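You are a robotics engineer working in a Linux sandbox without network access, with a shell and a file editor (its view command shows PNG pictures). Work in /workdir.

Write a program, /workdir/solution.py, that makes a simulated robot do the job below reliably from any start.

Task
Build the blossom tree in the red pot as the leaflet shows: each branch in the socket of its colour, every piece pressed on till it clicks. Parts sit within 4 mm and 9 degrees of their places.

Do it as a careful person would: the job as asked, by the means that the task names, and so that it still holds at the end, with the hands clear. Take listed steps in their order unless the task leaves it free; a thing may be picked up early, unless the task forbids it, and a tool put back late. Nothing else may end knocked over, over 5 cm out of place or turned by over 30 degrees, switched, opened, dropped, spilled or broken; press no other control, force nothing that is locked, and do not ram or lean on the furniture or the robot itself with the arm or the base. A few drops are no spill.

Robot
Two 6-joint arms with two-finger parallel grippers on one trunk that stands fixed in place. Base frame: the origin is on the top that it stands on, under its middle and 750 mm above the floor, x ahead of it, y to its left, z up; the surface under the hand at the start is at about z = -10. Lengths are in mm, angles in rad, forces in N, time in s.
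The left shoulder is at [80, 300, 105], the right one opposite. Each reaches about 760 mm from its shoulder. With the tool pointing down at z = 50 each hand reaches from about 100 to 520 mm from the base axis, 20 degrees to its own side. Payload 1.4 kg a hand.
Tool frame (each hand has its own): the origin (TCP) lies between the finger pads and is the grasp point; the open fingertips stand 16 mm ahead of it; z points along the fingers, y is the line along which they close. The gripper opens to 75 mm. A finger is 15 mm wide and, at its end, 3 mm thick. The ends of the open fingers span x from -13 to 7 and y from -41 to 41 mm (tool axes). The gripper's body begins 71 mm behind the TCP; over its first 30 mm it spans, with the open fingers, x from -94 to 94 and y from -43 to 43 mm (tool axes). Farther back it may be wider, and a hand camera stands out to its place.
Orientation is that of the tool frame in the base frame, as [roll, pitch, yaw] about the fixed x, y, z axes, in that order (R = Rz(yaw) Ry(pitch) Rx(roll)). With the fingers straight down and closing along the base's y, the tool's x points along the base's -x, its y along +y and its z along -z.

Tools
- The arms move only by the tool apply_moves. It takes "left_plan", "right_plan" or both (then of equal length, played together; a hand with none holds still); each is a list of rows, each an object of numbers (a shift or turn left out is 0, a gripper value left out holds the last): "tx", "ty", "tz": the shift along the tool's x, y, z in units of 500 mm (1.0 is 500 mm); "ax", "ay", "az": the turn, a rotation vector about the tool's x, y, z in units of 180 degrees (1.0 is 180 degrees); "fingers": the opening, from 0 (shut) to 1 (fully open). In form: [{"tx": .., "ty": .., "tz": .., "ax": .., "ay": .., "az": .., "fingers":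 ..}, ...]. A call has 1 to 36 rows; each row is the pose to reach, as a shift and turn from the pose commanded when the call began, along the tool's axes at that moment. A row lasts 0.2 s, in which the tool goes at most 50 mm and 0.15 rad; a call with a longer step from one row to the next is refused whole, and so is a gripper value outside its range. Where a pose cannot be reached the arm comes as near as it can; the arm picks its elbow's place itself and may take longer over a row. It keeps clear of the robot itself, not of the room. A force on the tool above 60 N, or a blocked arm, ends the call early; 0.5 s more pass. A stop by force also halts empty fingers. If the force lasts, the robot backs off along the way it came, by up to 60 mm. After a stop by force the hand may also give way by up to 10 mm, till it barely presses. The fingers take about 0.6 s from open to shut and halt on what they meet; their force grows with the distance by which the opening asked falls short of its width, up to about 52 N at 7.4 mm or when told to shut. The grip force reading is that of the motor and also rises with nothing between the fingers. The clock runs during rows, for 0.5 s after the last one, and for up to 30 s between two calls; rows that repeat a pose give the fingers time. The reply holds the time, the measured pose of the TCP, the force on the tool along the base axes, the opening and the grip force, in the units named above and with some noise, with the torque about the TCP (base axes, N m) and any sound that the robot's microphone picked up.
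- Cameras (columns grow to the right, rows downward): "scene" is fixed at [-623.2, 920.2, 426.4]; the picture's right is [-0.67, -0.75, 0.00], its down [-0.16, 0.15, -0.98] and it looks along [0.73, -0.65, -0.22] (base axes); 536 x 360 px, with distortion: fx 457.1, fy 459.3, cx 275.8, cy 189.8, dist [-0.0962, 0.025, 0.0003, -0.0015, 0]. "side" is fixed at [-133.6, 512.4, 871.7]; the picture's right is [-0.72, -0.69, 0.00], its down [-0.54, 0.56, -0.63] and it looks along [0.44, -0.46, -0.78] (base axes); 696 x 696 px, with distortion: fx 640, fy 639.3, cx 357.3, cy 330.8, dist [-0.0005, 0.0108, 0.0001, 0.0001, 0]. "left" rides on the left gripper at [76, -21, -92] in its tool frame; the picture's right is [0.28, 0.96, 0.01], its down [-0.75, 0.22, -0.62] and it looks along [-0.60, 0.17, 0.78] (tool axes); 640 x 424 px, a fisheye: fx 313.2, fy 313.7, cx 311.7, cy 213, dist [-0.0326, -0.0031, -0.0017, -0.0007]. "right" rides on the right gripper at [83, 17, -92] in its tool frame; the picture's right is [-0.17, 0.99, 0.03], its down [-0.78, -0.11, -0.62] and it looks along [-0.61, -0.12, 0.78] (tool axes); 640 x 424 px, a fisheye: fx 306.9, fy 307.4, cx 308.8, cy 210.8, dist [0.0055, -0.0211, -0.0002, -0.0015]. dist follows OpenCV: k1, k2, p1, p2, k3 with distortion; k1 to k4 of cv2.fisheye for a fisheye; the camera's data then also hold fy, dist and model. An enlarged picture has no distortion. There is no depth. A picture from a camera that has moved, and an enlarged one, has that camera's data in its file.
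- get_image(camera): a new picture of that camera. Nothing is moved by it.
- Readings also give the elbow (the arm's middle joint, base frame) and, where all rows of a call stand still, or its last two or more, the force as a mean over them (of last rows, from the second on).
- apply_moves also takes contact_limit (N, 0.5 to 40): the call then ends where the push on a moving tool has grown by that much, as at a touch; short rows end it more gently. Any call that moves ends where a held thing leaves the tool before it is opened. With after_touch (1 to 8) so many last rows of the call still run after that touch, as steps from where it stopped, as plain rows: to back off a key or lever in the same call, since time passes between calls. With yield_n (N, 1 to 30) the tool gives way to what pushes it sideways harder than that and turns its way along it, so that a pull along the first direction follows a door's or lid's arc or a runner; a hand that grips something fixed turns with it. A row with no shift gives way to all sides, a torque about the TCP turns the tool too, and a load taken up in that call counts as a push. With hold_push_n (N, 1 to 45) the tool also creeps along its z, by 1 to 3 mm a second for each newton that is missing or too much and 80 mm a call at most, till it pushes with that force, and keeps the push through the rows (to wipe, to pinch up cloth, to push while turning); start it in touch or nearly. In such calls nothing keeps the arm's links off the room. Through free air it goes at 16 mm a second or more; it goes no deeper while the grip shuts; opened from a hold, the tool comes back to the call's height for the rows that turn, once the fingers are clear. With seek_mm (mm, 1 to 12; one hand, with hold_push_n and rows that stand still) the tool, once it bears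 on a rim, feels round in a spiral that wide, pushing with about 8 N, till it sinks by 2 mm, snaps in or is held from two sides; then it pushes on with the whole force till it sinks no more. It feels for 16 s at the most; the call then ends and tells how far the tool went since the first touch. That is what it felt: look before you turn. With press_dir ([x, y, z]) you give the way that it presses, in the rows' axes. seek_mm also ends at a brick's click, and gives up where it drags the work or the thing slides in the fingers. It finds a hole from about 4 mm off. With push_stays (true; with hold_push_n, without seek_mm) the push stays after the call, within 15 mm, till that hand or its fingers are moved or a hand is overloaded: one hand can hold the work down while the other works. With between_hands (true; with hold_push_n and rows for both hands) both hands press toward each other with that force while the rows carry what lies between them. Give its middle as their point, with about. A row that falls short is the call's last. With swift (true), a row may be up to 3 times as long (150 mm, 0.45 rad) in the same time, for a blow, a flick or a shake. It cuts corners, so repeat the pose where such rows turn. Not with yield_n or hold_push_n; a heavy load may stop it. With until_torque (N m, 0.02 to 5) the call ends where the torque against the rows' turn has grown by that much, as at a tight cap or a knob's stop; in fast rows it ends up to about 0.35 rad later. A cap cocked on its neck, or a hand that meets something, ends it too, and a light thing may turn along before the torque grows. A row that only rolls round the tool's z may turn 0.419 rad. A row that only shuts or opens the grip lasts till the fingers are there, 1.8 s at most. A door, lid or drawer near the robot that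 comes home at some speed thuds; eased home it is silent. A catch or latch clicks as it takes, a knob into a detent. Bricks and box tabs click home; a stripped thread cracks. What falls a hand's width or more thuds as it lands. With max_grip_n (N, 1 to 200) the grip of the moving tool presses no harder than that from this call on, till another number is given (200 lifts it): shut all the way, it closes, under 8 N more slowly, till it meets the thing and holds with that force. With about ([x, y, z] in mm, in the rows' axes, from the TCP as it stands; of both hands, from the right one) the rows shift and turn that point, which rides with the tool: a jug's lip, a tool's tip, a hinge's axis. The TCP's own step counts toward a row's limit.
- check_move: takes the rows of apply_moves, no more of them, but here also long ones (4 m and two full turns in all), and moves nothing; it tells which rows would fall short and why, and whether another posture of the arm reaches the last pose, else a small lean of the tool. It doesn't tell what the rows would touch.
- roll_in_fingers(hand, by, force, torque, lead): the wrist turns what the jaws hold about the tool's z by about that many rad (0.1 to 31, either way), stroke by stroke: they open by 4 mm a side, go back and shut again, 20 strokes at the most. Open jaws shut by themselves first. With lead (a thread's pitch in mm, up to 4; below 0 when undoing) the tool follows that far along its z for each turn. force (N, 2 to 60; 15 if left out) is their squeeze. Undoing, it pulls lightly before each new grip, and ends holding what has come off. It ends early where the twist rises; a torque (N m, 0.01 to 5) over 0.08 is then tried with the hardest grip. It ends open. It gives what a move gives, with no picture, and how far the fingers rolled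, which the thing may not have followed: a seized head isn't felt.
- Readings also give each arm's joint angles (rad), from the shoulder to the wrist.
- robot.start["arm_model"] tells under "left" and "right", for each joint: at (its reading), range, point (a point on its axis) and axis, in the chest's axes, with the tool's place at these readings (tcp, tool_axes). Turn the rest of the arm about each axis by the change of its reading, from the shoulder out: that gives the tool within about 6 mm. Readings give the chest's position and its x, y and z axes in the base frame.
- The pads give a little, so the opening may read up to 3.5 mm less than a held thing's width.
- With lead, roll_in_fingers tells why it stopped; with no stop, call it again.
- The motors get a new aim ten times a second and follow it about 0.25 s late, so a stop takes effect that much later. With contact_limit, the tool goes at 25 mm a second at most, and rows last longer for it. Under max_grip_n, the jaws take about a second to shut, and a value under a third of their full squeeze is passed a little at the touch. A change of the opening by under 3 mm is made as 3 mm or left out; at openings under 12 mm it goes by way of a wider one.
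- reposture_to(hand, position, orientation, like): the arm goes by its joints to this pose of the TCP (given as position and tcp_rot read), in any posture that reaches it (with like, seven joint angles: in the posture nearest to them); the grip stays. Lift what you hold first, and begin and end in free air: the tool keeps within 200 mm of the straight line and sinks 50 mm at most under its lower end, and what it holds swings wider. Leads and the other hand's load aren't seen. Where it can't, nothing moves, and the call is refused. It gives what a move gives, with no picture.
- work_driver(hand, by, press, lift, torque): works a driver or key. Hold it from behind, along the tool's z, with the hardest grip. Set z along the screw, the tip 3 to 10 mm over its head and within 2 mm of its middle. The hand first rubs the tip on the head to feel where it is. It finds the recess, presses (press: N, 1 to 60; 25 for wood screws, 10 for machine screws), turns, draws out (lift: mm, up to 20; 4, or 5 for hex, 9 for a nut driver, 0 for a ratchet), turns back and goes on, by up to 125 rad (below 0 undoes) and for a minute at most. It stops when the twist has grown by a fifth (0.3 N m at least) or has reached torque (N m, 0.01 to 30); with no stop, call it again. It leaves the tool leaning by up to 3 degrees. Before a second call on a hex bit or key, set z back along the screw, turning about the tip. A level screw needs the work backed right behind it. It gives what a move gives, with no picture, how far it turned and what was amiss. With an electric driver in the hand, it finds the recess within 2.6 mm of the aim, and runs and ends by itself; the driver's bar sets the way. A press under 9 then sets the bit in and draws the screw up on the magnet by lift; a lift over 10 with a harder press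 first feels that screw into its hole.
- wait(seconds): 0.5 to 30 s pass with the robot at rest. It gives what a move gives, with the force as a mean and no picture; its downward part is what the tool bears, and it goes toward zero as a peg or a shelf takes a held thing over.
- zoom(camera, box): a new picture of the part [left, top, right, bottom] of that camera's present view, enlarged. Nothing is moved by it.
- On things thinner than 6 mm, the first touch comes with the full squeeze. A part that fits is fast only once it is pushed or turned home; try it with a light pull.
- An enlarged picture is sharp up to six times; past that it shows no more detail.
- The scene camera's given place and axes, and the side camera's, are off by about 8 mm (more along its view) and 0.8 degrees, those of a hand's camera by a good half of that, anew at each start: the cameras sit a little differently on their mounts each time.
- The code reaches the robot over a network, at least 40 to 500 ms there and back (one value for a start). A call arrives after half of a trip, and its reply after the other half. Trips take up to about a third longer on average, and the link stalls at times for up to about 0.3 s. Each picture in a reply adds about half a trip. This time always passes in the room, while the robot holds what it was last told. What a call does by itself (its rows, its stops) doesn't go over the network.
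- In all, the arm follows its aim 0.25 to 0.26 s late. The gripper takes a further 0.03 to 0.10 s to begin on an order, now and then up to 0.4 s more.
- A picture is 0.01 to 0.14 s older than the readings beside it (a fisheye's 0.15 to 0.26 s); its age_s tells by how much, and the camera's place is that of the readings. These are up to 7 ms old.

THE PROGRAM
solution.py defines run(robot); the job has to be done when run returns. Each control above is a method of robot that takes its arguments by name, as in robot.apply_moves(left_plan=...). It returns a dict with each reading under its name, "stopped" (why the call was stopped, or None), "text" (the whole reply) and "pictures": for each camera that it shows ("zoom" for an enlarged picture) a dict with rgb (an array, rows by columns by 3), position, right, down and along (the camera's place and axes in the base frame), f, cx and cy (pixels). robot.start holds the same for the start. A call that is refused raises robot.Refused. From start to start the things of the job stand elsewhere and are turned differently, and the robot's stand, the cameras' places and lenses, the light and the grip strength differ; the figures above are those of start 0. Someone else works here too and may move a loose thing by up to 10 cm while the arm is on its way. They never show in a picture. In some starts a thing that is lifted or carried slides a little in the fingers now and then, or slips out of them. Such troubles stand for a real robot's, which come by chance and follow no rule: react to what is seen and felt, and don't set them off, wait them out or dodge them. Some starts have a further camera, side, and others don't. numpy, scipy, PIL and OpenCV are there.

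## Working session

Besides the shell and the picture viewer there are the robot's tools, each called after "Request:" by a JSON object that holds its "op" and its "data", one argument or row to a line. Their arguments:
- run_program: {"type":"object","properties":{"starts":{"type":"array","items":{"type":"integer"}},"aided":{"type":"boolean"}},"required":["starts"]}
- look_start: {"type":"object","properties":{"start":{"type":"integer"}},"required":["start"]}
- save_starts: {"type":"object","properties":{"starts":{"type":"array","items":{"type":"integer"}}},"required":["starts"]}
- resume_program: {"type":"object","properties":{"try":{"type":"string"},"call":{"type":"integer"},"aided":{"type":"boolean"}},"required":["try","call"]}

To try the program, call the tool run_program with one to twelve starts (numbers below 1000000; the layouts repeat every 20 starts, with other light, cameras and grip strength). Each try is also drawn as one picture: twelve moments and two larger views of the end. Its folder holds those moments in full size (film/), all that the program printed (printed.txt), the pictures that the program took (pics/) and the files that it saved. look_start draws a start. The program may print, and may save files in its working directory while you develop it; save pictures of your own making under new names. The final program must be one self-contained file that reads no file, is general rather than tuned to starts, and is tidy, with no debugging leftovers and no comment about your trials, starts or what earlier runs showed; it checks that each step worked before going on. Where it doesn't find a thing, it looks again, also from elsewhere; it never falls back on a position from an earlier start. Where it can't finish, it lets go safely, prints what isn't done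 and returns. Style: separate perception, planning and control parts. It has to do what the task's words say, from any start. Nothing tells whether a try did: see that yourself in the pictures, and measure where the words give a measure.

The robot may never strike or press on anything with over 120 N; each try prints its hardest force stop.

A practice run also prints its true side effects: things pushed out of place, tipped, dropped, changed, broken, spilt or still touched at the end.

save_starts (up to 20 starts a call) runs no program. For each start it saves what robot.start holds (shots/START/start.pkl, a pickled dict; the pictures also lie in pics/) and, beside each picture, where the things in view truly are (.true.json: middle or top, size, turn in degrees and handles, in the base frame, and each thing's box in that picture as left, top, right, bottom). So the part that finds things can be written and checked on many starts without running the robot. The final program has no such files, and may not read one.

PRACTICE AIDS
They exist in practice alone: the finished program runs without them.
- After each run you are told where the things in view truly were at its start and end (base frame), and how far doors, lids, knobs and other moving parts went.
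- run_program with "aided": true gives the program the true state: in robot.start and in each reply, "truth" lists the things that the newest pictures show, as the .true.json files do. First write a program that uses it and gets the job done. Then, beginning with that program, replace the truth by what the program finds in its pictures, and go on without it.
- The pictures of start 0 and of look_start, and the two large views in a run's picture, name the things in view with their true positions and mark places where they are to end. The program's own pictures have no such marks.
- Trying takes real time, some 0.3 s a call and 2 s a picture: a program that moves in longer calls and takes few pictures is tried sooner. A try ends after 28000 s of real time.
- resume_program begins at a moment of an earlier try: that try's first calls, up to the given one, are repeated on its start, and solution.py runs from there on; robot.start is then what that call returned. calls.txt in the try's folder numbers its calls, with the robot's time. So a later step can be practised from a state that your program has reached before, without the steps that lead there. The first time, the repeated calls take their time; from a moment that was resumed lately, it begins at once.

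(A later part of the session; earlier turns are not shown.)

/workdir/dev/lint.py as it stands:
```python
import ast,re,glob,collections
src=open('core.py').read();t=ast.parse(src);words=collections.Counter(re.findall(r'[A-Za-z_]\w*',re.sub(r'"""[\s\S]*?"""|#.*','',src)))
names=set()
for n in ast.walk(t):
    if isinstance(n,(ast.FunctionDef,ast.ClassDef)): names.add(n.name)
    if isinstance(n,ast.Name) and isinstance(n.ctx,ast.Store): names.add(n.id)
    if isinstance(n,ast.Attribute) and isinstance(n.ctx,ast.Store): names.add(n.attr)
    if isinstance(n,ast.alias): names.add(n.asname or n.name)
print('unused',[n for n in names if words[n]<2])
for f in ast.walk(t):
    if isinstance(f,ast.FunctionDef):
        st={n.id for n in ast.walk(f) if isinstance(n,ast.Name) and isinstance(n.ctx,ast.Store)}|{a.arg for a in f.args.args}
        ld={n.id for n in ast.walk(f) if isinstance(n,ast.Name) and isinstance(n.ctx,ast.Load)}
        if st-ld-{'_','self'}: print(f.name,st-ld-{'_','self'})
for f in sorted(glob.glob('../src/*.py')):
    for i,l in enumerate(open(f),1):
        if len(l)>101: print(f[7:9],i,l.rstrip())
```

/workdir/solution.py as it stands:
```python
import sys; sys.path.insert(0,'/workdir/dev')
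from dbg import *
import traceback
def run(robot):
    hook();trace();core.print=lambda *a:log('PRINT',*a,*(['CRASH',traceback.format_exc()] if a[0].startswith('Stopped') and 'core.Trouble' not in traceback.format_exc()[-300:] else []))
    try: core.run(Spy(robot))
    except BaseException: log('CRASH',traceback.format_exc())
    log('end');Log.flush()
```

```bash
cd /workdir; ls; ls dev | head -80; wc -l src/*.py; cat dev/build.py
```

```text
dev
pics
runs
shots
solution.py
src
start0
view
__pycache__
ba0.pkl
br0.pkl
br1.pkl
br2.pkl
build.py
core.py
cov.py
dbg.py
e1.py
e2.py
e3.py
e4.py
e5.py
e6.py
e7.py
e8.py
ed.py
edge0.py
ev.sh
explore.py
f1.py
f2.py
f3.py
f4.py
f5.py
f6.py
f7.py
fake.py
fall.py
fitn.py
g1.py
g2.py
g3.py
g4.py
g5.py
g6.py
g7.py
h1.py
h2.py
inject.json
kin0.py
leaf.py
lg.sh
lib0.py
lint.py
m.py
mock.py
mock_hard.txt
mont.py
p1.py
q.py
resume.json
rs.py
sm.sh
snaps.py
spot.py
src_044
src_046
t1.py
t2.py
t3.py
t4.py
t5.py
t6.py
t7.py
t8.py
t9.py
tr.py
tru.py
u1.py
u2.py
u3.py
   115 src/00_geometry.py
   149 src/10_robot.py
   202 src/20_kit.py
   660 src/30_perception.py
   265 src/40_planning.py
   224 src/50_control.py
   262 src/60_job.py
   617 src/70_fitting.py
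   201 src/80_run.py
  2695 total
import sys,glob
src='\n\n'.join(open(f).read() for f in sorted(glob.glob('/workdir/src/*.py')))
open('/workdir/dev/core.py','w').write(src)
if len(sys.argv)>1:
    if sys.argv[1]=='final': open('/workdir/solution.py','w').write(src)
    else: open('/workdir/solution.py','w').write("import sys; sys.path.insert(0,'/workdir/dev')\n"+open(sys.argv[1]).read())
```

```bash
cd /workdir; cat src/50_control.py
```

```text
# ======================================================================================
# Control: moving the soft arms, gripping, pressing and taking pictures
# ======================================================================================


class Trouble(Exception):
    """A step did not work out; it may be tried again."""


class BadGrip(Trouble):
    """A thing has to be gripped anew."""


def frame_of(axes, at):
    return pose(Rotation.from_matrix(np.array(axes, float).T).as_matrix(), at)


def camera_frame(data):
    return frame_of([data["right"], data["down"], data["along"]], data["position"])


def rows_needed(start, end):
    step = inverse(start) @ end
    return max(norm(step[:3, 3]) / 40, norm(turn_vector(step)) / 0.13)


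class Hand:
    """Drives one arm by joint aims, which it sends as tool poses."""

    def __init__(self, robot, belief, side):
        self.robot, self.side, self.reply = robot, side, robot.start
        self.heard, self.emptied = "", False
        self.from_base = pose(at=-SHOULDERS[side])
        self.lens = robot.get_image(camera=side)["pictures"][side]
        self.mount = inverse(self.measured()) @ self.from_base @ camera_frame(self.lens)
        self.aim = joints_for(self.measured())
        self.arm = Arm(belief, side, self.mount, self.aim)
        belief.arms.append(self.arm)
        self.swing = self.aim[0]  # of the first link, beyond the backlash
        self.drag, self.bias = np.zeros((2, 6))  # the way that friction acts; the rest of the lag
        self.friction = JOINT_FRICTION

    def value(self, name):
        return np.array(self.reply[f"{self.side}_{name}"], float)

    def measured(self):
        rotation = Rotation.from_euler("xyz", self.value("tcp_rot")).as_matrix()
        return self.from_base @ pose(rotation, self.value("position"))

    def reading_of(self, tool):
        joints = joints_for(tool)
        self.swing = np.clip(self.swing, joints[0] - SWING_BACKLASH, joints[0] + SWING_BACKLASH)
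        return np.r_[self.swing, joints[1:]]

    def sync(self):
        self.arm.read(self.reading_of(self.measured()), float(self.value("opening")))

    def play(self, aims, opening=None, **options):
        """Runs through joint aims, one for each row."""
        steps = [self.aim]
        for aim in aims:
            if not np.isfinite(aim).all():
                raise Trouble("a pose is out of reach")
            count = int(rows_needed(tool_pose(steps[-1]), tool_pose(aim)) / 1.1) + 1
            steps += list(np.linspace(steps[-1], aim, count + 1)[1:])
        for begin in range(1, len(steps), 36):
            self.send(np.array(steps[begin:begin + 36]), opening, options)

    def rows(self, aims):
        steps = inverse(tool_pose(self.aim)) @ tool_pose(aims)
        return [dict(zip(("tx", "ty", "tz", "ax", "ay", "az"), map(float, row)))
                for row in np.c_[steps[:, :3, 3] / 500, turn_vector(steps) / np.pi]]

    def can_aim_at(self, joints):
        rows = self.rows(np.linspace(self.aim, self.arm.reading_for(joints), 4)[1:])
        return "row 3" not in self.robot.check_move(**{f"{self.side}_plan": rows})["text"]

    def apply(self, aims, opening=None, **options):
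        rows = self.rows(aims)
        if opening is not None:
            rows[0]["fingers"] = float(np.clip(opening / FULL_OPENING, 0, 1))
        try:
            self.reply = self.robot.apply_moves(**{f"{self.side}_plan": rows}, **options)
        except self.robot.Refused as refusal:
            raise Trouble(f"a move was refused: {refusal}") from None
        self.aim = aims[-1]
        self.heard += str(self.reply.get("heard") or "")
        self.emptied |= "left the tool" in str(self.reply["stopped"])
        self.sync()

    def send(self, aims, opening, options):
        self.apply(aims, opening, **options)
        stopped = self.reply["stopped"]
        short = "".join(str(text) for key, text in self.reply.items() if "out of reach" in key)
        if not stopped and not short:
            return
        if not self.take_aim_anew() and not stopped:
            # The arm still aims near the row that fell short, and may be pressing on something.
            self.aim = aims[int(re.findall(r"\d+", f"{short} 0")[0]) - 1]
            self.apply(np.linspace(self.aim, joints_for(self.measured()), 8)[1:])
            self.take_aim_anew()
        if stopped or rows_needed(self.measured(), tool_pose(aims[-1])) > 0.6:
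            raise Trouble(stopped or "the arm fell short")

    def take_aim_anew(self):
        """Makes the commanded pose a known one again, after a move that did not run as told."""
        self.aim = joints_for(self.measured())
        try:
            self.reply = self.robot.reposture_to(hand=self.side,
                                                 position=self.value("position").tolist(),
                                                 orientation=self.value("tcp_rot").tolist())
        except self.robot.Refused:
            return False
        self.sync()
        return True

    def follow(self, path, opening=None, pace=1.0):
        """Goes along true joint postures and slows down at each of them."""
        corners, aims = [self.aim] + [self.arm.reading_for(joints) for joints in path[1:]], []
        for start, end in zip(corners, corners[1:]):
            tools = tool_pose(np.linspace(start, end, 9))
            length = sum(rows_needed(a, b) for a, b in zip(tools, tools[1:])) / pace
            count = np.arange(int(1.1 * length) + 3)
            speeds = np.minimum(np.minimum(count, count[::-1]) + 1, 3)
            aims += list(start + np.outer(np.cumsum(speeds) / speeds.sum(), end - start))
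        self.play(aims + 2 * aims[-1:], opening)
        self.drag = np.clip(self.drag + (corners[-1] - corners[-2]) / JOINT_FRICTION, -1, 1)
        lag = self.aim - self.arm.reading - self.drag * self.friction
        self.bias = 0.4 * self.bias + 0.6 * lag

    def creep(self, tools, opening=None, free=True):
        """Goes through true tool poses, aiming past each by the lag that friction causes.

        It stops short of the joints' limits.  A move that ends in free air also teaches the lag.
        """
        arm, aims, last = self.arm, [], self.arm.reading
        for joints in arm.joints_for(tools):
            if arm.room(joints) < min(0.02, arm.room(arm.joints())):
                break
            wanted = arm.reading_for(joints)
            self.drag = np.clip(self.drag + np.nan_to_num(wanted - last) / (0.12 * DEG), -1, 1)
            aims.append(wanted + self.bias + self.drag * self.friction)
            last = wanted
        self.play(aims + aims[-1:], opening)
        if free:
            lag = last - arm.reading
            lag /= max(1, norm(lag) / (0.7 * DEG))
            self.bias, self.friction = self.bias + 0.3 * lag, self.friction + 0.04 * lag * self.drag

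    def line(self, goal, step=6.0, **options):
        """Goes straight to a true tool pose, by a step for each row and slower at the end."""
        start = self.arm.pose()
        count = int(40 * rows_needed(start, goal) / step + 0.5) + 1
        self.creep(between(start, goal, 1 - np.linspace(1, 0, count + 1)[1:] ** 1.5), **options)

    def feel_down(self, start, goal, radius, pivot, wobble=0.0):
        """Sinks from one tool pose to another in a widening spiral, wobbling about a point."""
        shares = np.linspace(0, 1, 28)
        spiral = (0.2 + 0.8 * shares[:, None]) * np.tile(ring(7), (4, 1))
        stirs = pose(turn(wobble * spiral), pivot + radius * spiral) @ pose(at=-pivot)
        self.creep(np.array([*(stirs @ between(start, goal, shares)), goal]), free=False)

    def settle(self, goal, point, within=0.8):
        """Homes in on a true tool pose, till a point of the tool is plumb with its place."""
        for _ in range(4):
            miss = carry(goal, point) - carry(self.arm.pose(), point)
            if norm(miss[:2]) < within and abs(miss[2]) < 2:
                break
            self.line(goal)

    def grip(self, opening, force=200):
        self.emptied = False
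        self.play([self.aim], opening, max_grip_n=force)

    def holds(self):
        return self.arm.opening > 3 and not self.emptied

    def press(self, point, forces, give, stir):
        """Pushes down at a point, harder and harder till there is a click.

        The push leans round in a narrow cone, which frees a peg that jams in its socket.  It ends
        early where the work yields by more than a given way under one of the forces.
        """
        arm, rest, last = self.arm, self.aim, 0.0
        per_newton = np.array([strain(arm, arm.joints(), point, axis) for axis in (X, Y, Z)])
        cone = stir * np.sin(np.linspace(0, np.pi, 12))[:, None] * np.tile(ring(6), (2, 1)) - Z
        for force in () if self.clicked() else forces:
            pushes = np.vstack([np.outer(np.linspace(last, force, 4)[1:], -Z), force * cone])
            before, allowed, last = arm.pose(), give if last else 8.0, force
            self.play(rest + pushes @ per_newton)
            if self.clicked() or norm((arm.pose() - before)[:3, 3]) > allowed:
                break
        if last:
            self.play(rest + np.outer(np.linspace(last, 0, 7)[1:], -Z) @ per_newton)

    @contextmanager
    def bearing_on(self, point, force):
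        """Keeps a steady push down at a point meanwhile."""
        past = strain(self.arm, self.arm.joints(), point, -force * Z)
        ramp = self.aim + np.outer(np.linspace(0, 1, 9), past)
        self.play(ramp[1:])
        try:
            yield
        finally:
            self.play(ramp[-2::-1])

    def clicked(self):
        return "snap" in self.heard or "click" in self.heard

    def picture(self, target, size):
        """An enlarged picture of a ball around a target."""
        height, width = np.shape(self.lens["rgb"])[:2]
        seen = carry(inverse(self.arm.camera()), target)
        angle = np.arctan2(norm(seen[:2]), seen[2])
        middle = [self.lens["cx"], self.lens["cy"]] + self.lens["f"] * angle * unit(seen[:2])
        half = np.full(2, np.clip(self.lens["f"] * size / 2 / norm(seen), 50, 0.45 * height))
        middle = np.clip(middle, half, [width, height] - half)
        corners = [float(v) for v in np.r_[middle - half, middle + half]]
        data = self.robot.zoom(camera=self.side, box=corners)["pictures"]["zoom"]
        reading = self.reading_of(self.from_base @ camera_frame(data) @ inverse(self.mount))
        return Picture(data, self.arm, reading, self.arm.opening)

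    def wide_picture(self):
        return self.picture(carry(self.arm.pose(), 200 * Z), 1000.0)
```

```bash
cd /workdir; cat src/60_job.py; cat dev/e6.py; cat dev/e8.py; cat dev/inject.json
```

```text
# ======================================================================================
# The job: moving about and finding the parts
# ======================================================================================

ROBOT_FIXTURES = [box((-200, -65, -50), (65, 65, 700)), box((15, -410, -50), (105, 410, 25))]
UNSEEN_GROUND = [box((130, -700, -50), (700, 900, 75)), box((310, -30, 0), (700, 270, 160)),
                 box((420, -400, 0), (800, 900, 270))]
# Where a hand goes to overlook the table: its bearing from the shoulder and its heading, degrees.
LOOKOUTS = {"left": ((-45, -45), (-15, -15), (25, 25), (40, -65), (5, 105), (-55, 45)),
            "right": ((55, 55), (25, 25), (-10, -10), (-40, 65), (20, -55), (60, -45), (60, -15))}
PARKED = {"left": (25, 25), "right": (-10, -10)}
KIT_AREA, FALL_AREA = ((110, 500), (-120, 620)), ((70, 560), (-180, 640))
FLOWER_AREAS = {"left": ((80, 540), (-100, 560)), "right": ((80, 540), (-540, 120))}
POT_YAWS, ALL_YAWS = np.arange(-60, 61, 6) * DEG, np.arange(0, 360, 3) * DEG


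def furniture(trunk, branches):
    """Boxes around the stand, the racks, the leaflet, the wall and the neighbouring work place."""
    leaning = pose(about(Y, 14 * DEG), (62, 0, -TRUNK_IN_STAND))
    leaflet = box((0, -580, -40), (300, 120, 300))
    around_stand = [box((-27, -38, -40), (27, 38, 0)), (leaning @ leaflet[0], leaflet[1]),
                    box((260, -900, -40), (600, 1200, 900)), box((-300, 375, -40), (300, 1200, 25)),
                    box((100, 430, -40), (300, 1200, 270))]
    parts = [(trunk, part) for part in around_stand]
    parts += [(branch, box((-19, -50, -40), (28, 50, 5))) for branch in branches]
    return [(upright(thing.pose()[:3, 3], yaw_of(thing.pose())) @ middle, half)
            for thing, (middle, half) in parts]


class Crew:
    """Both hands with what they know: moves that avoid the room, and looking at things."""

    def __init__(self, robot):
        self.belief, self.rng = Belief(), np.random.default_rng(0)
        self.belief.fixtures = ROBOT_FIXTURES + UNSEEN_GROUND
        self.hands = [Hand(robot, self.belief, side) for side in SHOULDERS]
        self.left, self.right = self.hands

    def space(self, hand, **options):
        return Space(self.belief, hand.arm, **options)

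    def go(self, hand, goals, gap=14.0, opening=None, tries=3):
        """Moves to the first of some postures that a free path leads to.

        The fingers take a new opening on the way, or at the end if they start close to something.
        """
        space, start = self.space(hand, opening=opening), hand.arm.joints()
        if opening is not None and space.clearance(start)[0] < abs(opening - hand.arm.opening) / 3:
            arrived = self.go(hand, goals, gap, None, tries)
            if arrived:
                hand.grip(opening)
            return arrived
        for goal, _ in zip(goals, range(tries)):
            for wanted, rounds in ((max(gap, 30), 40), (max(gap, 20), 60), (gap, 250)):
                path = plan_path(space, start, goal, wanted, self.rng, rounds)
                if path:
                    hand.follow(path, opening)
                    return True
        return False

    def face(self, hand, target, distance, gap=14.0, opening=None, **options):
        """Brings a hand's camera to where it sees a target."""
        space = self.space(hand, opening=opening)
        return self.go(hand, viewpoints(space, target, distance, gap, self.rng, **options), gap,
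                       opening)

    def lookout(self, hand, bearing, heading):
        """A high posture near the shoulder from which a hand overlooks the table."""
        tool = pose(tool_turn(0, 0.16) @ about(Z, (bearing - heading) * DEG), (235, 0, 80))
        return hand.arm.offset + joints_for(upright((0, 0, 0), bearing * DEG) @ tool)

    def other(self, hand):
        return self.left if hand is self.right else self.right

    def carrier(self, thing):
        return next((hand for hand in self.hands if thing.holder is hand.arm), None)

    def park(self, hand):
        """Takes a hand out of the other one's way; that one may have to make room first."""
        for mover in (hand, self.other(hand), hand):
            goal = self.lookout(mover, *PARKED[mover.side])
            if (norm(goal - mover.arm.joints()) < 0.1 or self.go(mover, [goal])) and mover is hand:
                return
        raise Trouble(f"the {hand.side} hand has no free way back")

    def reach(self, hand, tool, gap=12.0, opening=None):
        if not self.go(hand, [hand.arm.joints_for(tool)], gap, opening):
            raise Trouble(f"the {hand.side} hand has no free way")

    def let_go(self, hand):
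        """Lowers what a hand holds till it all but touches something, and opens the fingers."""
        for thing in [thing for thing in self.belief.things if thing.holder is hand.arm]:
            tools = raised(hand.arm.pose(), -np.arange(0, 400, 2))
            hand.line(tools[np.argmax(self.space(hand).clearance(hand.arm.joints_for(tools)) < 1)])
            hand.grip(hand.arm.opening + 15)
            thing.hand_to(None)

    def back_off(self, hand):
        """Draws a hand straight back if it is close to something."""
        space, tool = self.space(hand), hand.arm.pose()
        if space.clearance(hand.arm.joints())[0] < 12:
            hand.line(pose(at=way_out(space, tool)[1]) @ tool, 8.0)


class Survey:
    """Finds the parts and calibrates the arms on them."""

    def __init__(self, crew):
        self.crew, self.belief, self.seen_from = crew, crew.belief, {}
        self.missed_at = []  # where a close look did not show the flower that was expected

    def learn_camera(self, hand):
        """Draws the hand back, then finds the camera's colour cast and its place on the hand."""
        arm = hand.arm
        for lookout in ((0, 0),) + LOOKOUTS[hand.side]:
            hand.follow([arm.joints(), self.crew.lookout(hand, *lookout)], opening=30)
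            arm.gains = np.ones(3)
            arm.gains = grey_gains(hand.wide_picture().rgb)
            pictures = []
            for opening in (30, FULL_OPENING):
                hand.play([hand.aim], opening)
                pictures.append(hand.picture(carry(arm.pose(), 5 * Z), opening + 45))
            if fit_mount(self.belief, pictures):
                return
        raise Trouble(f"the {hand.side} camera does not show the fingers")

    def overlook(self, hand, lookouts):
        pictures = []
        for bearing, heading in lookouts:
            self.crew.go(hand, [self.crew.lookout(hand, bearing, heading)])
            pictures.append(hand.wide_picture())
        return pictures

    def fresh_view(self, hand, target, size, distance, gap, stride=1.0):
        """A picture of a target from a posture unlike those that the hand has looked from."""
        earlier = self.seen_from.setdefault(hand.side, [hand.arm.joints()])
        self.crew.face(hand, target, distance, gap, spare=0.75 * distance[0],
                       cost=lambda joints, _: (abs(cdist(joints, earlier).min(1) - stride)
                                               + 0.2 * norm(joints - earlier[-1], axis=1)))
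        earlier.append(hand.arm.joints())
        return hand.picture(target, size)

    def find(self, hand, thing, colour, pictures, search, put):
        """Tries a thing in the poses that a search gives; looks from elsewhere till it is found."""
        belief = self.belief
        for aside in (0, -15, 15, -30):
            if aside:
                pictures = self.overlook(hand, np.add(LOOKOUTS[hand.side], aside))
            before, results = belief.snapshot(), []
            for frame in search(belief, pictures, thing.shape):
                for picture in pictures:
                    put(frame)
                    share = observe(belief, picture, [thing]).get(thing, 0)
                    if share and colour_share(belief, picture, thing, colour) > 0.5:
                        results.append((share * picture.share_shown(thing), belief.snapshot()))
                    belief.restore(before)
            share, state = max(results, key=first, default=(0, None))
            if share > 0.55:
                belief.restore(state)
                hand.sync()
                return
        raise Trouble(f"the {thing.name} was not found")

    def find_upright(self, hand, thing, colour, pictures, height, doubt=3.0, **options):
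        self.find(hand, thing, colour, pictures,
                  partial(sweep, height=height, area=KIT_AREA, **options),
                  partial(thing.stand, height=height, shift=doubt))

    def find_fallen(self, wood):
        crew, left = self.crew, self.crew.left
        crew.park(crew.right)
        space = crew.space(left, ignore=[wood])
        self.find(left, wood, "bark", self.overlook(left, LOOKOUTS["left"]),
                  partial(hunt, area=FALL_AREA, room=space.room, rng=crew.rng),
                  partial(wood.put, None, spreads=[3] * 3 + [5 * DEG] * 3))

    def calibrate(self, hand, things, gap):
        """Learns an arm's errors from several views of some things."""
        belief, pictures = self.belief, []
        unknown = belief.cov.copy()
        for stride in (0.0, 0.5, 0.9, 1.3, 1.3, 1.3):
            target = np.mean([thing.centre() for thing in things], 0)
            pictures.append(self.fresh_view(hand, target, 270, (190, 280), gap, stride))
            observe(belief, pictures[-1], things)
        # The first updates were linearised far from the truth, so the pictures are taken in anew.
        belief.cov = unknown
        for picture in pictures:
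            observe(belief, picture, things)
        self.crew.go(hand, [self.crew.lookout(hand, *LOOKOUTS[hand.side][0])], gap)

    def find_wood(self):
        """Finds the pot, the trunk and the branches, and from them the furniture around."""
        crew, belief, left = self.crew, self.belief, self.crew.left
        for hand in crew.hands:
            self.learn_camera(hand)
        pot, trunk = Thing(belief, "pot", pot_shape()), Thing(belief, "trunk", trunk_shape())
        branches = {c: Thing(belief, f"{c} branch", branch_shape(c)) for c in SOCKETS}
        self.find_upright(left, pot, "dark", self.overlook(left, LOOKOUTS["left"][:1]), POT_HEIGHT,
                          doubt=20.0, yaws=POT_YAWS, sizes=np.linspace(0.85, 1.15, 7), cell=3.0)
        self.calibrate(left, [pot], 30.0)
        pictures = self.overlook(left, LOOKOUTS["left"])
        self.find_upright(left, trunk, "bark", pictures, TRUNK_IN_STAND, yaws=ALL_YAWS)
        for colour, branch in branches.items():
            self.find_upright(left, branch, colour, pictures, BRANCH_IN_RACK, yaws=ALL_YAWS)
            branch.loosen(0, DEG)
        for thing in [*branches.values(), trunk]:
            belief.fixtures = ROBOT_FIXTURES + furniture(trunk, branches.values())
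            view = self.fresh_view(left, thing.centre(), 1.3 * thing.shape.size, (150, 240), 30.0)
            observe(belief, view, belief.things)
        belief.fixtures = ROBOT_FIXTURES + furniture(trunk, branches.values())
        crew.go(left, [crew.lookout(left, 0, 0)])
        belief.fixtures.append(box((100, -600, -50), (600, 0, 40)))
        self.calibrate(crew.right, [pot, trunk], 35.0)
        belief.fixtures.pop()
        return pot, trunk, branches

    def find_tree(self, pot, hand):
        """Looks whether the pot, with all that is on it, is still in place; else searches it."""
        belief = self.belief
        tree = [thing for thing in belief.things if thing.root() is pot]
        self.crew.park(self.crew.other(hand))
        pot.loosen([8, 8, 0], [0, 0, 6 * DEG])
        for stride in (0.0, 0.5):
            picture = self.fresh_view(hand, pot.point(40 * Z), 270, (190, 300), 25.0, stride)
            shares = observe(belief, picture, tree)
            if sum(shares.values()) > 0.55 * len(tree):
                return
        self.find_upright(hand, pot, "bark" if tree[1:] else "dark",
                          self.overlook(hand, LOOKOUTS[hand.side][:2]), POT_HEIGHT,
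                          yaws=POT_YAWS, cell=3.0)

    def spot(self, hand, aside, enough):
        """The kinds and the heads' places of likely flowers that a hand sees, the best first."""
        self.crew.park(self.crew.other(hand))
        pictures = self.overlook(hand, np.add(LOOKOUTS[hand.side], aside))
        spots, space = [], self.crew.space(hand)
        for score, kind, head in spot_flowers(self.belief, pictures, FLOWER_AREAS[hand.side]):
            score *= 0.8 ** sum(norm(place - head) < 20 for place in self.missed_at)
            if score > enough and space.room(head[None]) > 1:
                spots.append((score, kind, head))
        return [spot[1:] for spot in sorted(spots, key=first, reverse=True)]

    def find_flowers(self, flowers):
        """Looks for loose flowers afresh; those that are not found stay out of the way."""
        belief, crew, missing = self.belief, self.crew, list(flowers)
        for hand in crew.hands:
            crew.park(hand)
        for flower in flowers:
            flower.forget()
        for look in ((crew.right, 0, 0.42), (crew.left, 0, 0.45),
                     (crew.right, -12, 0.2), (crew.left, 12, 0.2)):
            for kind, head in self.spot(*look) if missing else ():
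                flower = next((flower for flower in missing if flower.name == kind), None)
                if flower and not belief.loose_near(head, 22):
                    ways = norm((belief.pegs - head)[:, :2], axis=1)
                    flower.stand(upright(head), BOARD_HEIGHT)
                    if min(ways, default=0) > 10:
                        flower.local = upright(head - belief.scale * FLOWER_HEAD * Z)
                        flower.loosen([4, 4, 6], 0)
                    missing.remove(flower)
        if not len(belief.pegs):
            belief.pegs = np.reshape([f.pose()[:3, 3] for f in flowers if f.is_loose()], (-1, 3))
from dbg import *
import traceback
def run(robot):
    hook();trace();core.print=lambda *a:log('PRINT',*a,*(['CRASH',traceback.format_exc()] if a[0].startswith('Stopped') and 'core.Trouble' not in traceback.format_exc()[-300:] else []))
    try: core.run(Spy(robot))
    except BaseException: log('CRASH',traceback.format_exc())
    log('end');Log.flush()
from dbg import *
import e6,re,json
def run(robot):
    n=re.findall(r'start(\d+)',os.getcwd()+' '+os.path.realpath('.'))
    log('cwd',os.getcwd())
    plan=json.load(open('/workdir/dev/inject.json'));key=str(n[0]) if n else None
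    if not n:
        for k in plan:
            s=pickle.load(open(f'/workdir/shots/{k}/start.pkl','rb'))
            if abs(s['pictures']['left']['f']-robot.start['pictures']['left']['f'])<1e-6: key=k
    if key in plan:
        k,share=plan[key];st={'armed':False,'done':False};br,fo,bu=Fitter.bring,Hand.follow,Builder.build
        def bring(s,h,p):
            st['armed']=h if not st['done'] and 19-len(st['b'].todo)==k else None
            return br(s,h,p)
        def follow(s,path,*a,**kw):
            if st['armed'] is s:
                st['armed']=None;st['done']=True;path=np.array(path);d=np.r_[0,np.cumsum(norm(np.diff(path,axis=0),axis=1))];t=share*d[-1]
                mid=np.array([np.interp(t,d,path[:,i]) for i in range(6)]);fo(s,[*path[d<t],mid]);log('INJECT',p6(s.arm.pose()))
                s.play([s.aim],45);s.play([s.aim]*3);s.emptied=True;raise Trouble('the held thing left the tool (injected)')
            return fo(s,path,*a,**kw)
        def build(s):
            st['b']=s
            for _ in range(k+1): s.mount(s.todo[0]);s.todo.pop(0)
        Fitter.bring,Hand.follow,Builder.build=bring,follow,build
    e6.run(robot)
{"1":[1,0.02],"2":[2,0.5],"3":[0,0.02],"4":[0,0.5],"5":[5,0.5],"6":[3,0.999],"7":[5,0.999],"8":[1,0.3],"9":[6,0.15]}
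```

```bash
cd /workdir/dev; python3 build.py e8.py; python3 lint.py | tail -5; cat ../solution.py | head -5; cat sm.sh; cat ev.sh
```

```text
unused []
import sys; sys.path.insert(0,'/workdir/dev')
from dbg import *
import e6,re,json
def run(robot):
    n=re.findall(r'start(\d+)',os.getcwd()+' '+os.path.realpath('.'))
#!/bin/bash
# summary of a run's logs
for d in /workdir/runs/$1_start*; do echo "== $(basename $d) $(grep -c PART $d/log.txt) parts $(tail -1 $d/log.txt | cut -c1-30)"; grep "PRINT\|CRASH\|ANEW\|Error" $d/log.txt | grep -v "Not done\|Stopped" | sed 's/PRINT//; s/ branch//g; s/^\[\([0-9]*\) [^]]*\]/\1/' | cut -c1-${2:-140} | head -${3:-6}; done
#!/bin/bash
# ev.sh RUN from to [width]: condensed log
./lg.sh $1 400 | awk -v a=$2 -v b=$3 '$1>=a && $1<=b' | grep -v "TROUBLE in \(advance\|line\|pick\|insert\|bring\|recover\)\|REPLY {'stopped\|CHECKPOINT\|${5:-zzzz}" | sed 's/; the commanded pose is now the measured one//; s/clicked=//; s/blossom/bl/g; s/ on the / /' | cut -c1-${4:-120}
```

Request:
{"op": "run_program", "data": {
  "starts": [70,71,3,4,6],
  "aided": true
}}

```text
start 70: the program ran to its end; ended at 1388 s after 645 calls; force stops 0; side effects: none; picture: runs/047_start70/film.png
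truly, at the start (base frame, mm): tree trunk middle [413.0, 132.0, 84.0], turned -91.0 degrees; red banded branch middle [288.0, 414.0, 39.0], turned -63.0 degrees; blue banded branch middle [381.0, 279.0, 39.0], turned 64.0 degrees; white banded branch middle [384.0, 419.0, 39.0], turned -139.0 degrees; green banded branch middle [285.0, 289.0, 39.0], turned 137.0 degrees; yellow blossom middle [280.0, -143.0, 19.0], turned -82.0 degrees; yellow blossom middle [256.0, -305.0, 19.0], turned -96.0 degrees; yellow blossom middle [344.0, -195.0, 19.0], turned -90.0 degrees; yellow blossom middle [335.0, -378.0, 19.0], turned -92.0 degrees; green leaf sprig middle [388.0, -243.0, 19.0], turned -77.0 degrees; yellow blossom middle [283.0, -190.0, 19.0], turned -92.0 degrees; yellow blossom middle [253.0, -367.0, 19.0], turned -76.0 degrees; green leaf sprig middle [318.0, -251.0, 19.0], turned -79.0 degrees; yellow blossom middle [401.0, -135.0, 19.0], turned -82.0 degrees; yellow blossom middle [272.0, -258.0, 19.0], turned -92.0 degrees; green leaf sprig middle [395.0, -302.0, 19.0], turned -94.0 degrees
truly, at the end (base frame, mm): tree trunk middle [297.0, 106.0, 105.0], turned -82.0 degrees; red banded branch middle [264.0, 28.0, 104.0], turned -84.0 degrees; blue banded branch middle [248.0, 172.0, 114.0], turned -82.0 degrees; white banded branch middle [355.0, 63.0, 130.0], turned -83.0 degrees; green banded branch middle [338.0, 161.0, 140.0], turned -82.0 degrees; yellow blossom middle [292.0, 79.0, 178.0], turned -60.0 degrees; yellow blossom middle [245.0, -23.0, 135.0], turned -74.0 degrees; yellow blossom middle [220.0, 214.0, 145.0], turned 25.0 degrees; yellow blossom middle [371.0, 85.0, 168.0], turned 3.0 degrees; green leaf sprig middle [271.0, 189.0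, 139.0], turned -24.0 degrees; yellow blossom middle [366.0, 197.0, 172.0], turned -18.0 degrees; yellow blossom middle [289.0, 18.0, 141.0], turned 72.0 degrees; green leaf sprig middle [236.0, 36.0, 129.0], turned -1.0 degrees; yellow blossom middle [317.0, 179.0, 178.0], turned -123.0 degrees; yellow blossom middle [281.0, 128.0, 190.0], turned -60.0 degrees; green leaf sprig middle [340.0, 39.0, 156.0], turned -29.0 degrees

start 71: the program ran to its end; ended at 2142 s after 973 calls; force stops 0; side effects: none; picture: runs/047_start71/film.png
truly, at the start (base frame, mm): tree trunk middle [364.0, 218.0, 81.0], turned -76.0 degrees; red banded branch middle [167.0, 456.0, 37.0], turned -47.0 degrees; blue banded branch middle [292.0, 351.0, 37.0], turned 80.0 degrees; white banded branch middle [258.0, 486.0, 37.0], turned -123.0 degrees; green banded branch middle [198.0, 335.0, 37.0], turned 153.0 degrees; yellow blossom middle [312.0, -63.0, 17.0], turned -80.0 degrees; yellow blossom middle [403.0, -170.0, 17.0], turned -82.0 degrees; yellow blossom middle [372.0, -111.0, 17.0], turned -70.0 degrees; yellow blossom middle [408.0, -291.0, 17.0], turned -79.0 degrees; green leaf sprig middle [333.0, -188.0, 17.0], turned -76.0 degrees; yellow blossom middle [337.0, -237.0, 17.0], turned -82.0 degrees; yellow blossom middle [348.0, -307.0, 17.0], turned -95.0 degrees; green leaf sprig middle [330.0, -136.0, 17.0], turned -89.0 degrees; yellow blossom middle [451.0, -149.0, 17.0], turned -68.0 degrees; yellow blossom middle [427.0, -51.0, 17.0], turned -56.0 degrees; green leaf sprig middle [443.0, -210.0, 17.0], turned -74.0 degrees
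truly, at the end (base frame, mm): tree trunk middle [244.0, 164.0, 103.0], turned -97.0 degrees; red banded branch middle [192.0, 98.0, 101.0], turned -99.0 degrees; blue banded branch middle [215.0, 239.0, 111.0], turned -97.0 degrees; white banded branch middle [288.0, 108.0, 127.0], turned -98.0 degrees; green banded branch middle [298.0, 206.0, 137.0], turned -97.0 degrees; yellow blossom middle [198.0, 287.0, 142.0], turned -51.0 degrees; yellow blossom middle [232.0, 140.0, 174.0], turned 29.0 degrees; yellow blossom middle [334.0, 232.0, 168.0], turned -36.0 degrees; yellow blossom middle [310.0, 125.0, 164.0], turned -14.0 degrees; green leaf sprig middle [168.0, 113.0, 126.0], turned 57.0 degrees; yellow blossom middle [161.0, 54.0, 132.0], turned 15.0 degrees; yellow blossom middle [214.0, 81.0, 138.0], turned -15.0 degrees; green leaf sprig middle [268.0, 88.0, 152.0], turned -14.0 degrees; yellow blossom middle [235.0, 189.0, 187.0], turned 27.0 degrees; yellow blossom middle [282.0, 228.0, 175.0], turned -111.0 degrees; green leaf sprig middle [316.0, 184.0, 162.0], turned -36.0 degrees

start 3: the program ran to its end; ended at 634 s after 238 calls; force stops 0; side effects: none; picture: runs/047_start3/film.png
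truly, at the start (base frame, mm): tree trunk middle [403.0, 156.0, 78.0], turned -85.0 degrees; red banded branch middle [253.0, 427.0, 37.0], turned -57.0 degrees; blue banded branch middle [352.0, 302.0, 37.0], turned 70.0 degrees; white banded branch middle [341.0, 441.0, 37.0], turned -133.0 degrees; green banded branch middle [263.0, 302.0, 37.0], turned 143.0 degrees; yellow blossom middle [299.0, -133.0, 19.0], turned -85.0 degrees; yellow blossom middle [424.0, -170.0, 19.0], turned -76.0 degrees; yellow blossom middle [363.0, -187.0, 19.0], turned -93.0 degrees; yellow blossom middle [373.0, -352.0, 19.0], turned -76.0 degrees; green leaf sprig middle [344.0, -122.0, 19.0], turned -95.0 degrees; yellow blossom middle [313.0, -177.0, 19.0], turned -94.0 degrees; yellow blossom middle [362.0, -242.0, 19.0], turned -96.0 degrees; green leaf sprig middle [303.0, -338.0, 19.0], turned -92.0 degrees; yellow blossom middle [393.0, -134.0, 19.0], turned -74.0 degrees; yellow blossom middle [416.0, -303.0, 19.0], turned -101.0 degrees; green leaf sprig middle [313.0, -233.0, 19.0], turned -81.0 degrees
truly, at the end (base frame, mm): tree trunk middle [460.0, 160.0, 49.0], turned -81.0 degrees; red banded branch middle [253.0, 427.0, 37.0], turned -57.0 degrees; blue banded branch middle [352.0, 302.0, 37.0], turned 70.0 degrees; white banded branch middle [341.0, 441.0, 37.0], turned -133.0 degrees; green banded branch middle [263.0, 302.0, 37.0], turned 143.0 degrees; yellow blossom middle [299.0, -133.0, 19.0], turned -85.0 degrees; yellow blossom middle [424.0, -170.0, 19.0], turned -76.0 degrees; yellow blossom middle [363.0, -187.0, 19.0], turned -93.0 degrees; yellow blossom middle [373.0, -352.0, 19.0], turned -76.0 degrees; green leaf sprig middle [344.0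, -122.0, 19.0], turned -95.0 degrees; yellow blossom middle [313.0, -177.0, 19.0], turned -94.0 degrees; yellow blossom middle [362.0, -242.0, 19.0], turned -96.0 degrees; green leaf sprig middle [303.0, -338.0, 19.0], turned -92.0 degrees; yellow blossom middle [393.0, -134.0, 19.0], turned -74.0 degrees; yellow blossom middle [416.0, -303.0, 19.0], turned -101.0 degrees; green leaf sprig middle [313.0, -233.0, 19.0], turned -81.0 degrees

start 4: the program ran to its end; ended at 360 s after 138 calls; force stops 0; side effects: none; picture: runs/047_start4/film.png
truly, at the start (base frame, mm): tree trunk middle [394.0, 94.0, 78.0], turned -93.0 degrees; red banded branch middle [283.0, 383.0, 37.0], turned -65.0 degrees; blue banded branch middle [363.0, 246.0, 37.0], turned 62.0 degrees; white banded branch middle [371.0, 385.0, 37.0], turned -141.0 degrees; green banded branch middle [275.0, 258.0, 37.0], turned 135.0 degrees; yellow blossom middle [261.0, -168.0, 19.0], turned -104.0 degrees; yellow blossom middle [245.0, -283.0, 19.0], turned -93.0 degrees; yellow blossom middle [295.0, -339.0, 19.0], turned -93.0 degrees; yellow blossom middle [300.0, -387.0, 19.0], turned -87.0 degrees; green leaf sprig middle [228.0, -396.0, 19.0], turned -103.0 degrees; yellow blossom middle [367.0, -226.0, 19.0], turned -76.0 degrees; yellow blossom middle [352.0, -282.0, 19.0], turned -93.0 degrees; green leaf sprig middle [257.0, -238.0, 19.0], turned -88.0 degrees; yellow blossom middle [302.0, -296.0, 19.0], turned -91.0 degrees; yellow blossom middle [335.0, -355.0, 19.0], turned -82.0 degrees; green leaf sprig middle [249.0, -328.0, 19.0], turned -82.0 degrees
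truly, at the end (base frame, mm): tree trunk middle [258.0, 72.0, 98.0], turned -95.0 degrees; red banded branch middle [283.0, 383.0, 37.0], turned -65.0 degrees; blue banded branch middle [363.0, 246.0, 37.0], turned 62.0 degrees; white banded branch middle [371.0, 385.0, 37.0], turned -141.0 degrees; green banded branch middle [275.0, 258.0, 37.0], turned 135.0 degrees; yellow blossom middle [261.0, -168.0, 19.0], turned -104.0 degrees; yellow blossom middle [245.0, -283.0, 19.0], turned -93.0 degrees; yellow blossom middle [295.0, -339.0, 19.0], turned -93.0 degrees; yellow blossom middle [300.0, -387.0, 19.0], turned -87.0 degrees; green leaf sprig middle [228.0, -396.0, 19.0], turned -103.0 degrees; yellow blossom middle [367.0, -226.0, 19.0], turned -76.0 degrees; yellow blossom middle [352.0, -282.0, 19.0], turned -93.0 degrees; green leaf sprig middle [257.0, -238.0, 19.0], turned -88.0 degrees; yellow blossom middle [302.0, -296.0, 19.0], turned -91.0 degrees; yellow blossom middle [335.0, -355.0, 19.0], turned -82.0 degrees; green leaf sprig middle [249.0, -328.0, 19.0], turned -82.0 degrees

start 6: the program ran to its end; ended at 1086 s after 429 calls; force stops 0; side effects: none; picture: runs/047_start6/film.png
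truly, at the start (base frame, mm): tree trunk middle [402.0, 22.0, 86.0], turned -103.0 degrees; red banded branch middle [339.0, 324.0, 42.0], turned -75.0 degrees; blue banded branch middle [402.0, 173.0, 42.0], turned 52.0 degrees; white banded branch middle [434.0, 309.0, 41.0], turned -151.0 degrees; green banded branch middle [310.0, 202.0, 41.0], turned 125.0 degrees; yellow blossom middle [181.0, -340.0, 22.0], turned -114.0 degrees; yellow blossom middle [181.0, -390.0, 22.0], turned -84.0 degrees; yellow blossom middle [270.0, -281.0, 22.0], turned -90.0 degrees; yellow blossom middle [224.0, -437.0, 22.0], turned -110.0 degrees; green leaf sprig middle [282.0, -360.0, 22.0], turned -122.0 degrees; yellow blossom middle [210.0, -261.0, 22.0], turned -96.0 degrees; yellow blossom middle [152.0, -445.0, 22.0], turned -102.0 degrees; green leaf sprig middle [242.0, -328.0, 22.0], turned -99.0 degrees; yellow blossom middle [333.0, -233.0, 22.0], turned -123.0 degrees; yellow blossom middle [281.0, -416.0, 22.0], turned -118.0 degrees; green leaf sprig middle [262.0, -233.0, 22.0], turned -106.0 degrees
truly, at the end (base frame, mm): tree trunk middle [273.0, 40.0, 108.0], turned -111.0 degrees; red banded branch middle [206.0, -13.0, 106.0], turned -112.0 degrees; blue banded branch middle [261.0, 121.0, 116.0], turned -111.0 degrees; white banded branch middle [434.0, 309.0, 41.0], turned -151.0 degrees; green banded branch middle [335.0, 69.0, 143.0], turned -110.0 degrees; yellow blossom middle [181.0, -340.0, 22.0], turned -114.0 degrees; yellow blossom middle [181.0, -390.0, 22.0], turned -84.0 degrees; yellow blossom middle [270.0, -281.0, 22.0], turned -90.0 degrees; yellow blossom middle [224.0, -437.0, 22.0], turned -110.0 degrees; green leaf sprig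 middle [282.0, -360.0, 22.0], turned -122.0 degrees; yellow blossom middle [210.0, -261.0, 22.0], turned -96.0 degrees; yellow blossom middle [152.0, -445.0, 22.0], turned -102.0 degrees; green leaf sprig middle [242.0, -328.0, 22.0], turned -99.0 degrees; yellow blossom middle [333.0, -233.0, 22.0], turned -123.0 degrees; yellow blossom middle [281.0, -416.0, 22.0], turned -118.0 degrees; green leaf sprig middle [262.0, -233.0, 22.0], turned -106.0 degrees
```

```bash
cd /workdir/dev; ./sm.sh 047 150 14; grep -h "Not done\|Stopped" ../runs/047_start*/log.txt | cut -c1-200
```

```text
== 047_start3 1 parts [238 634s 537] end
92  trunk: the held thing left the tool (injected)
143  trunk: the trunk was not found
194  trunk: the trunk was not found
235  trunk: there is no way to set the trunk down anew
237  trunk: there is no way to set the trunk down anew
237  trunk: there is no way to set the trunk down anew
237  trunk: there is no way to set the trunk down anew
== 047_start4 1 parts [138 360s 326] end
93  trunk: the held thing left the tool (injected)
== 047_start6 4 parts [429 1086s 934] end
206  green: the held thing left the tool (injected)
244  green: the green did not stay as it was put
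300  green: the green did not stay as it was put
369  green: the green does not go on
== 047_start70 19 parts [645 1388s 1423] end
== 047_start71 19 parts [973 2142s 2385] end
[237 628s 535] PRINT Stopped: the trunk could not be fitted.
[237 628s 535] PRINT Not done: trunk, blue branch, red branch, green branch, white branch, sprig on the red branch (right), blossom on the red branch (left), blossom on the red branch (tip), sprig on 
```

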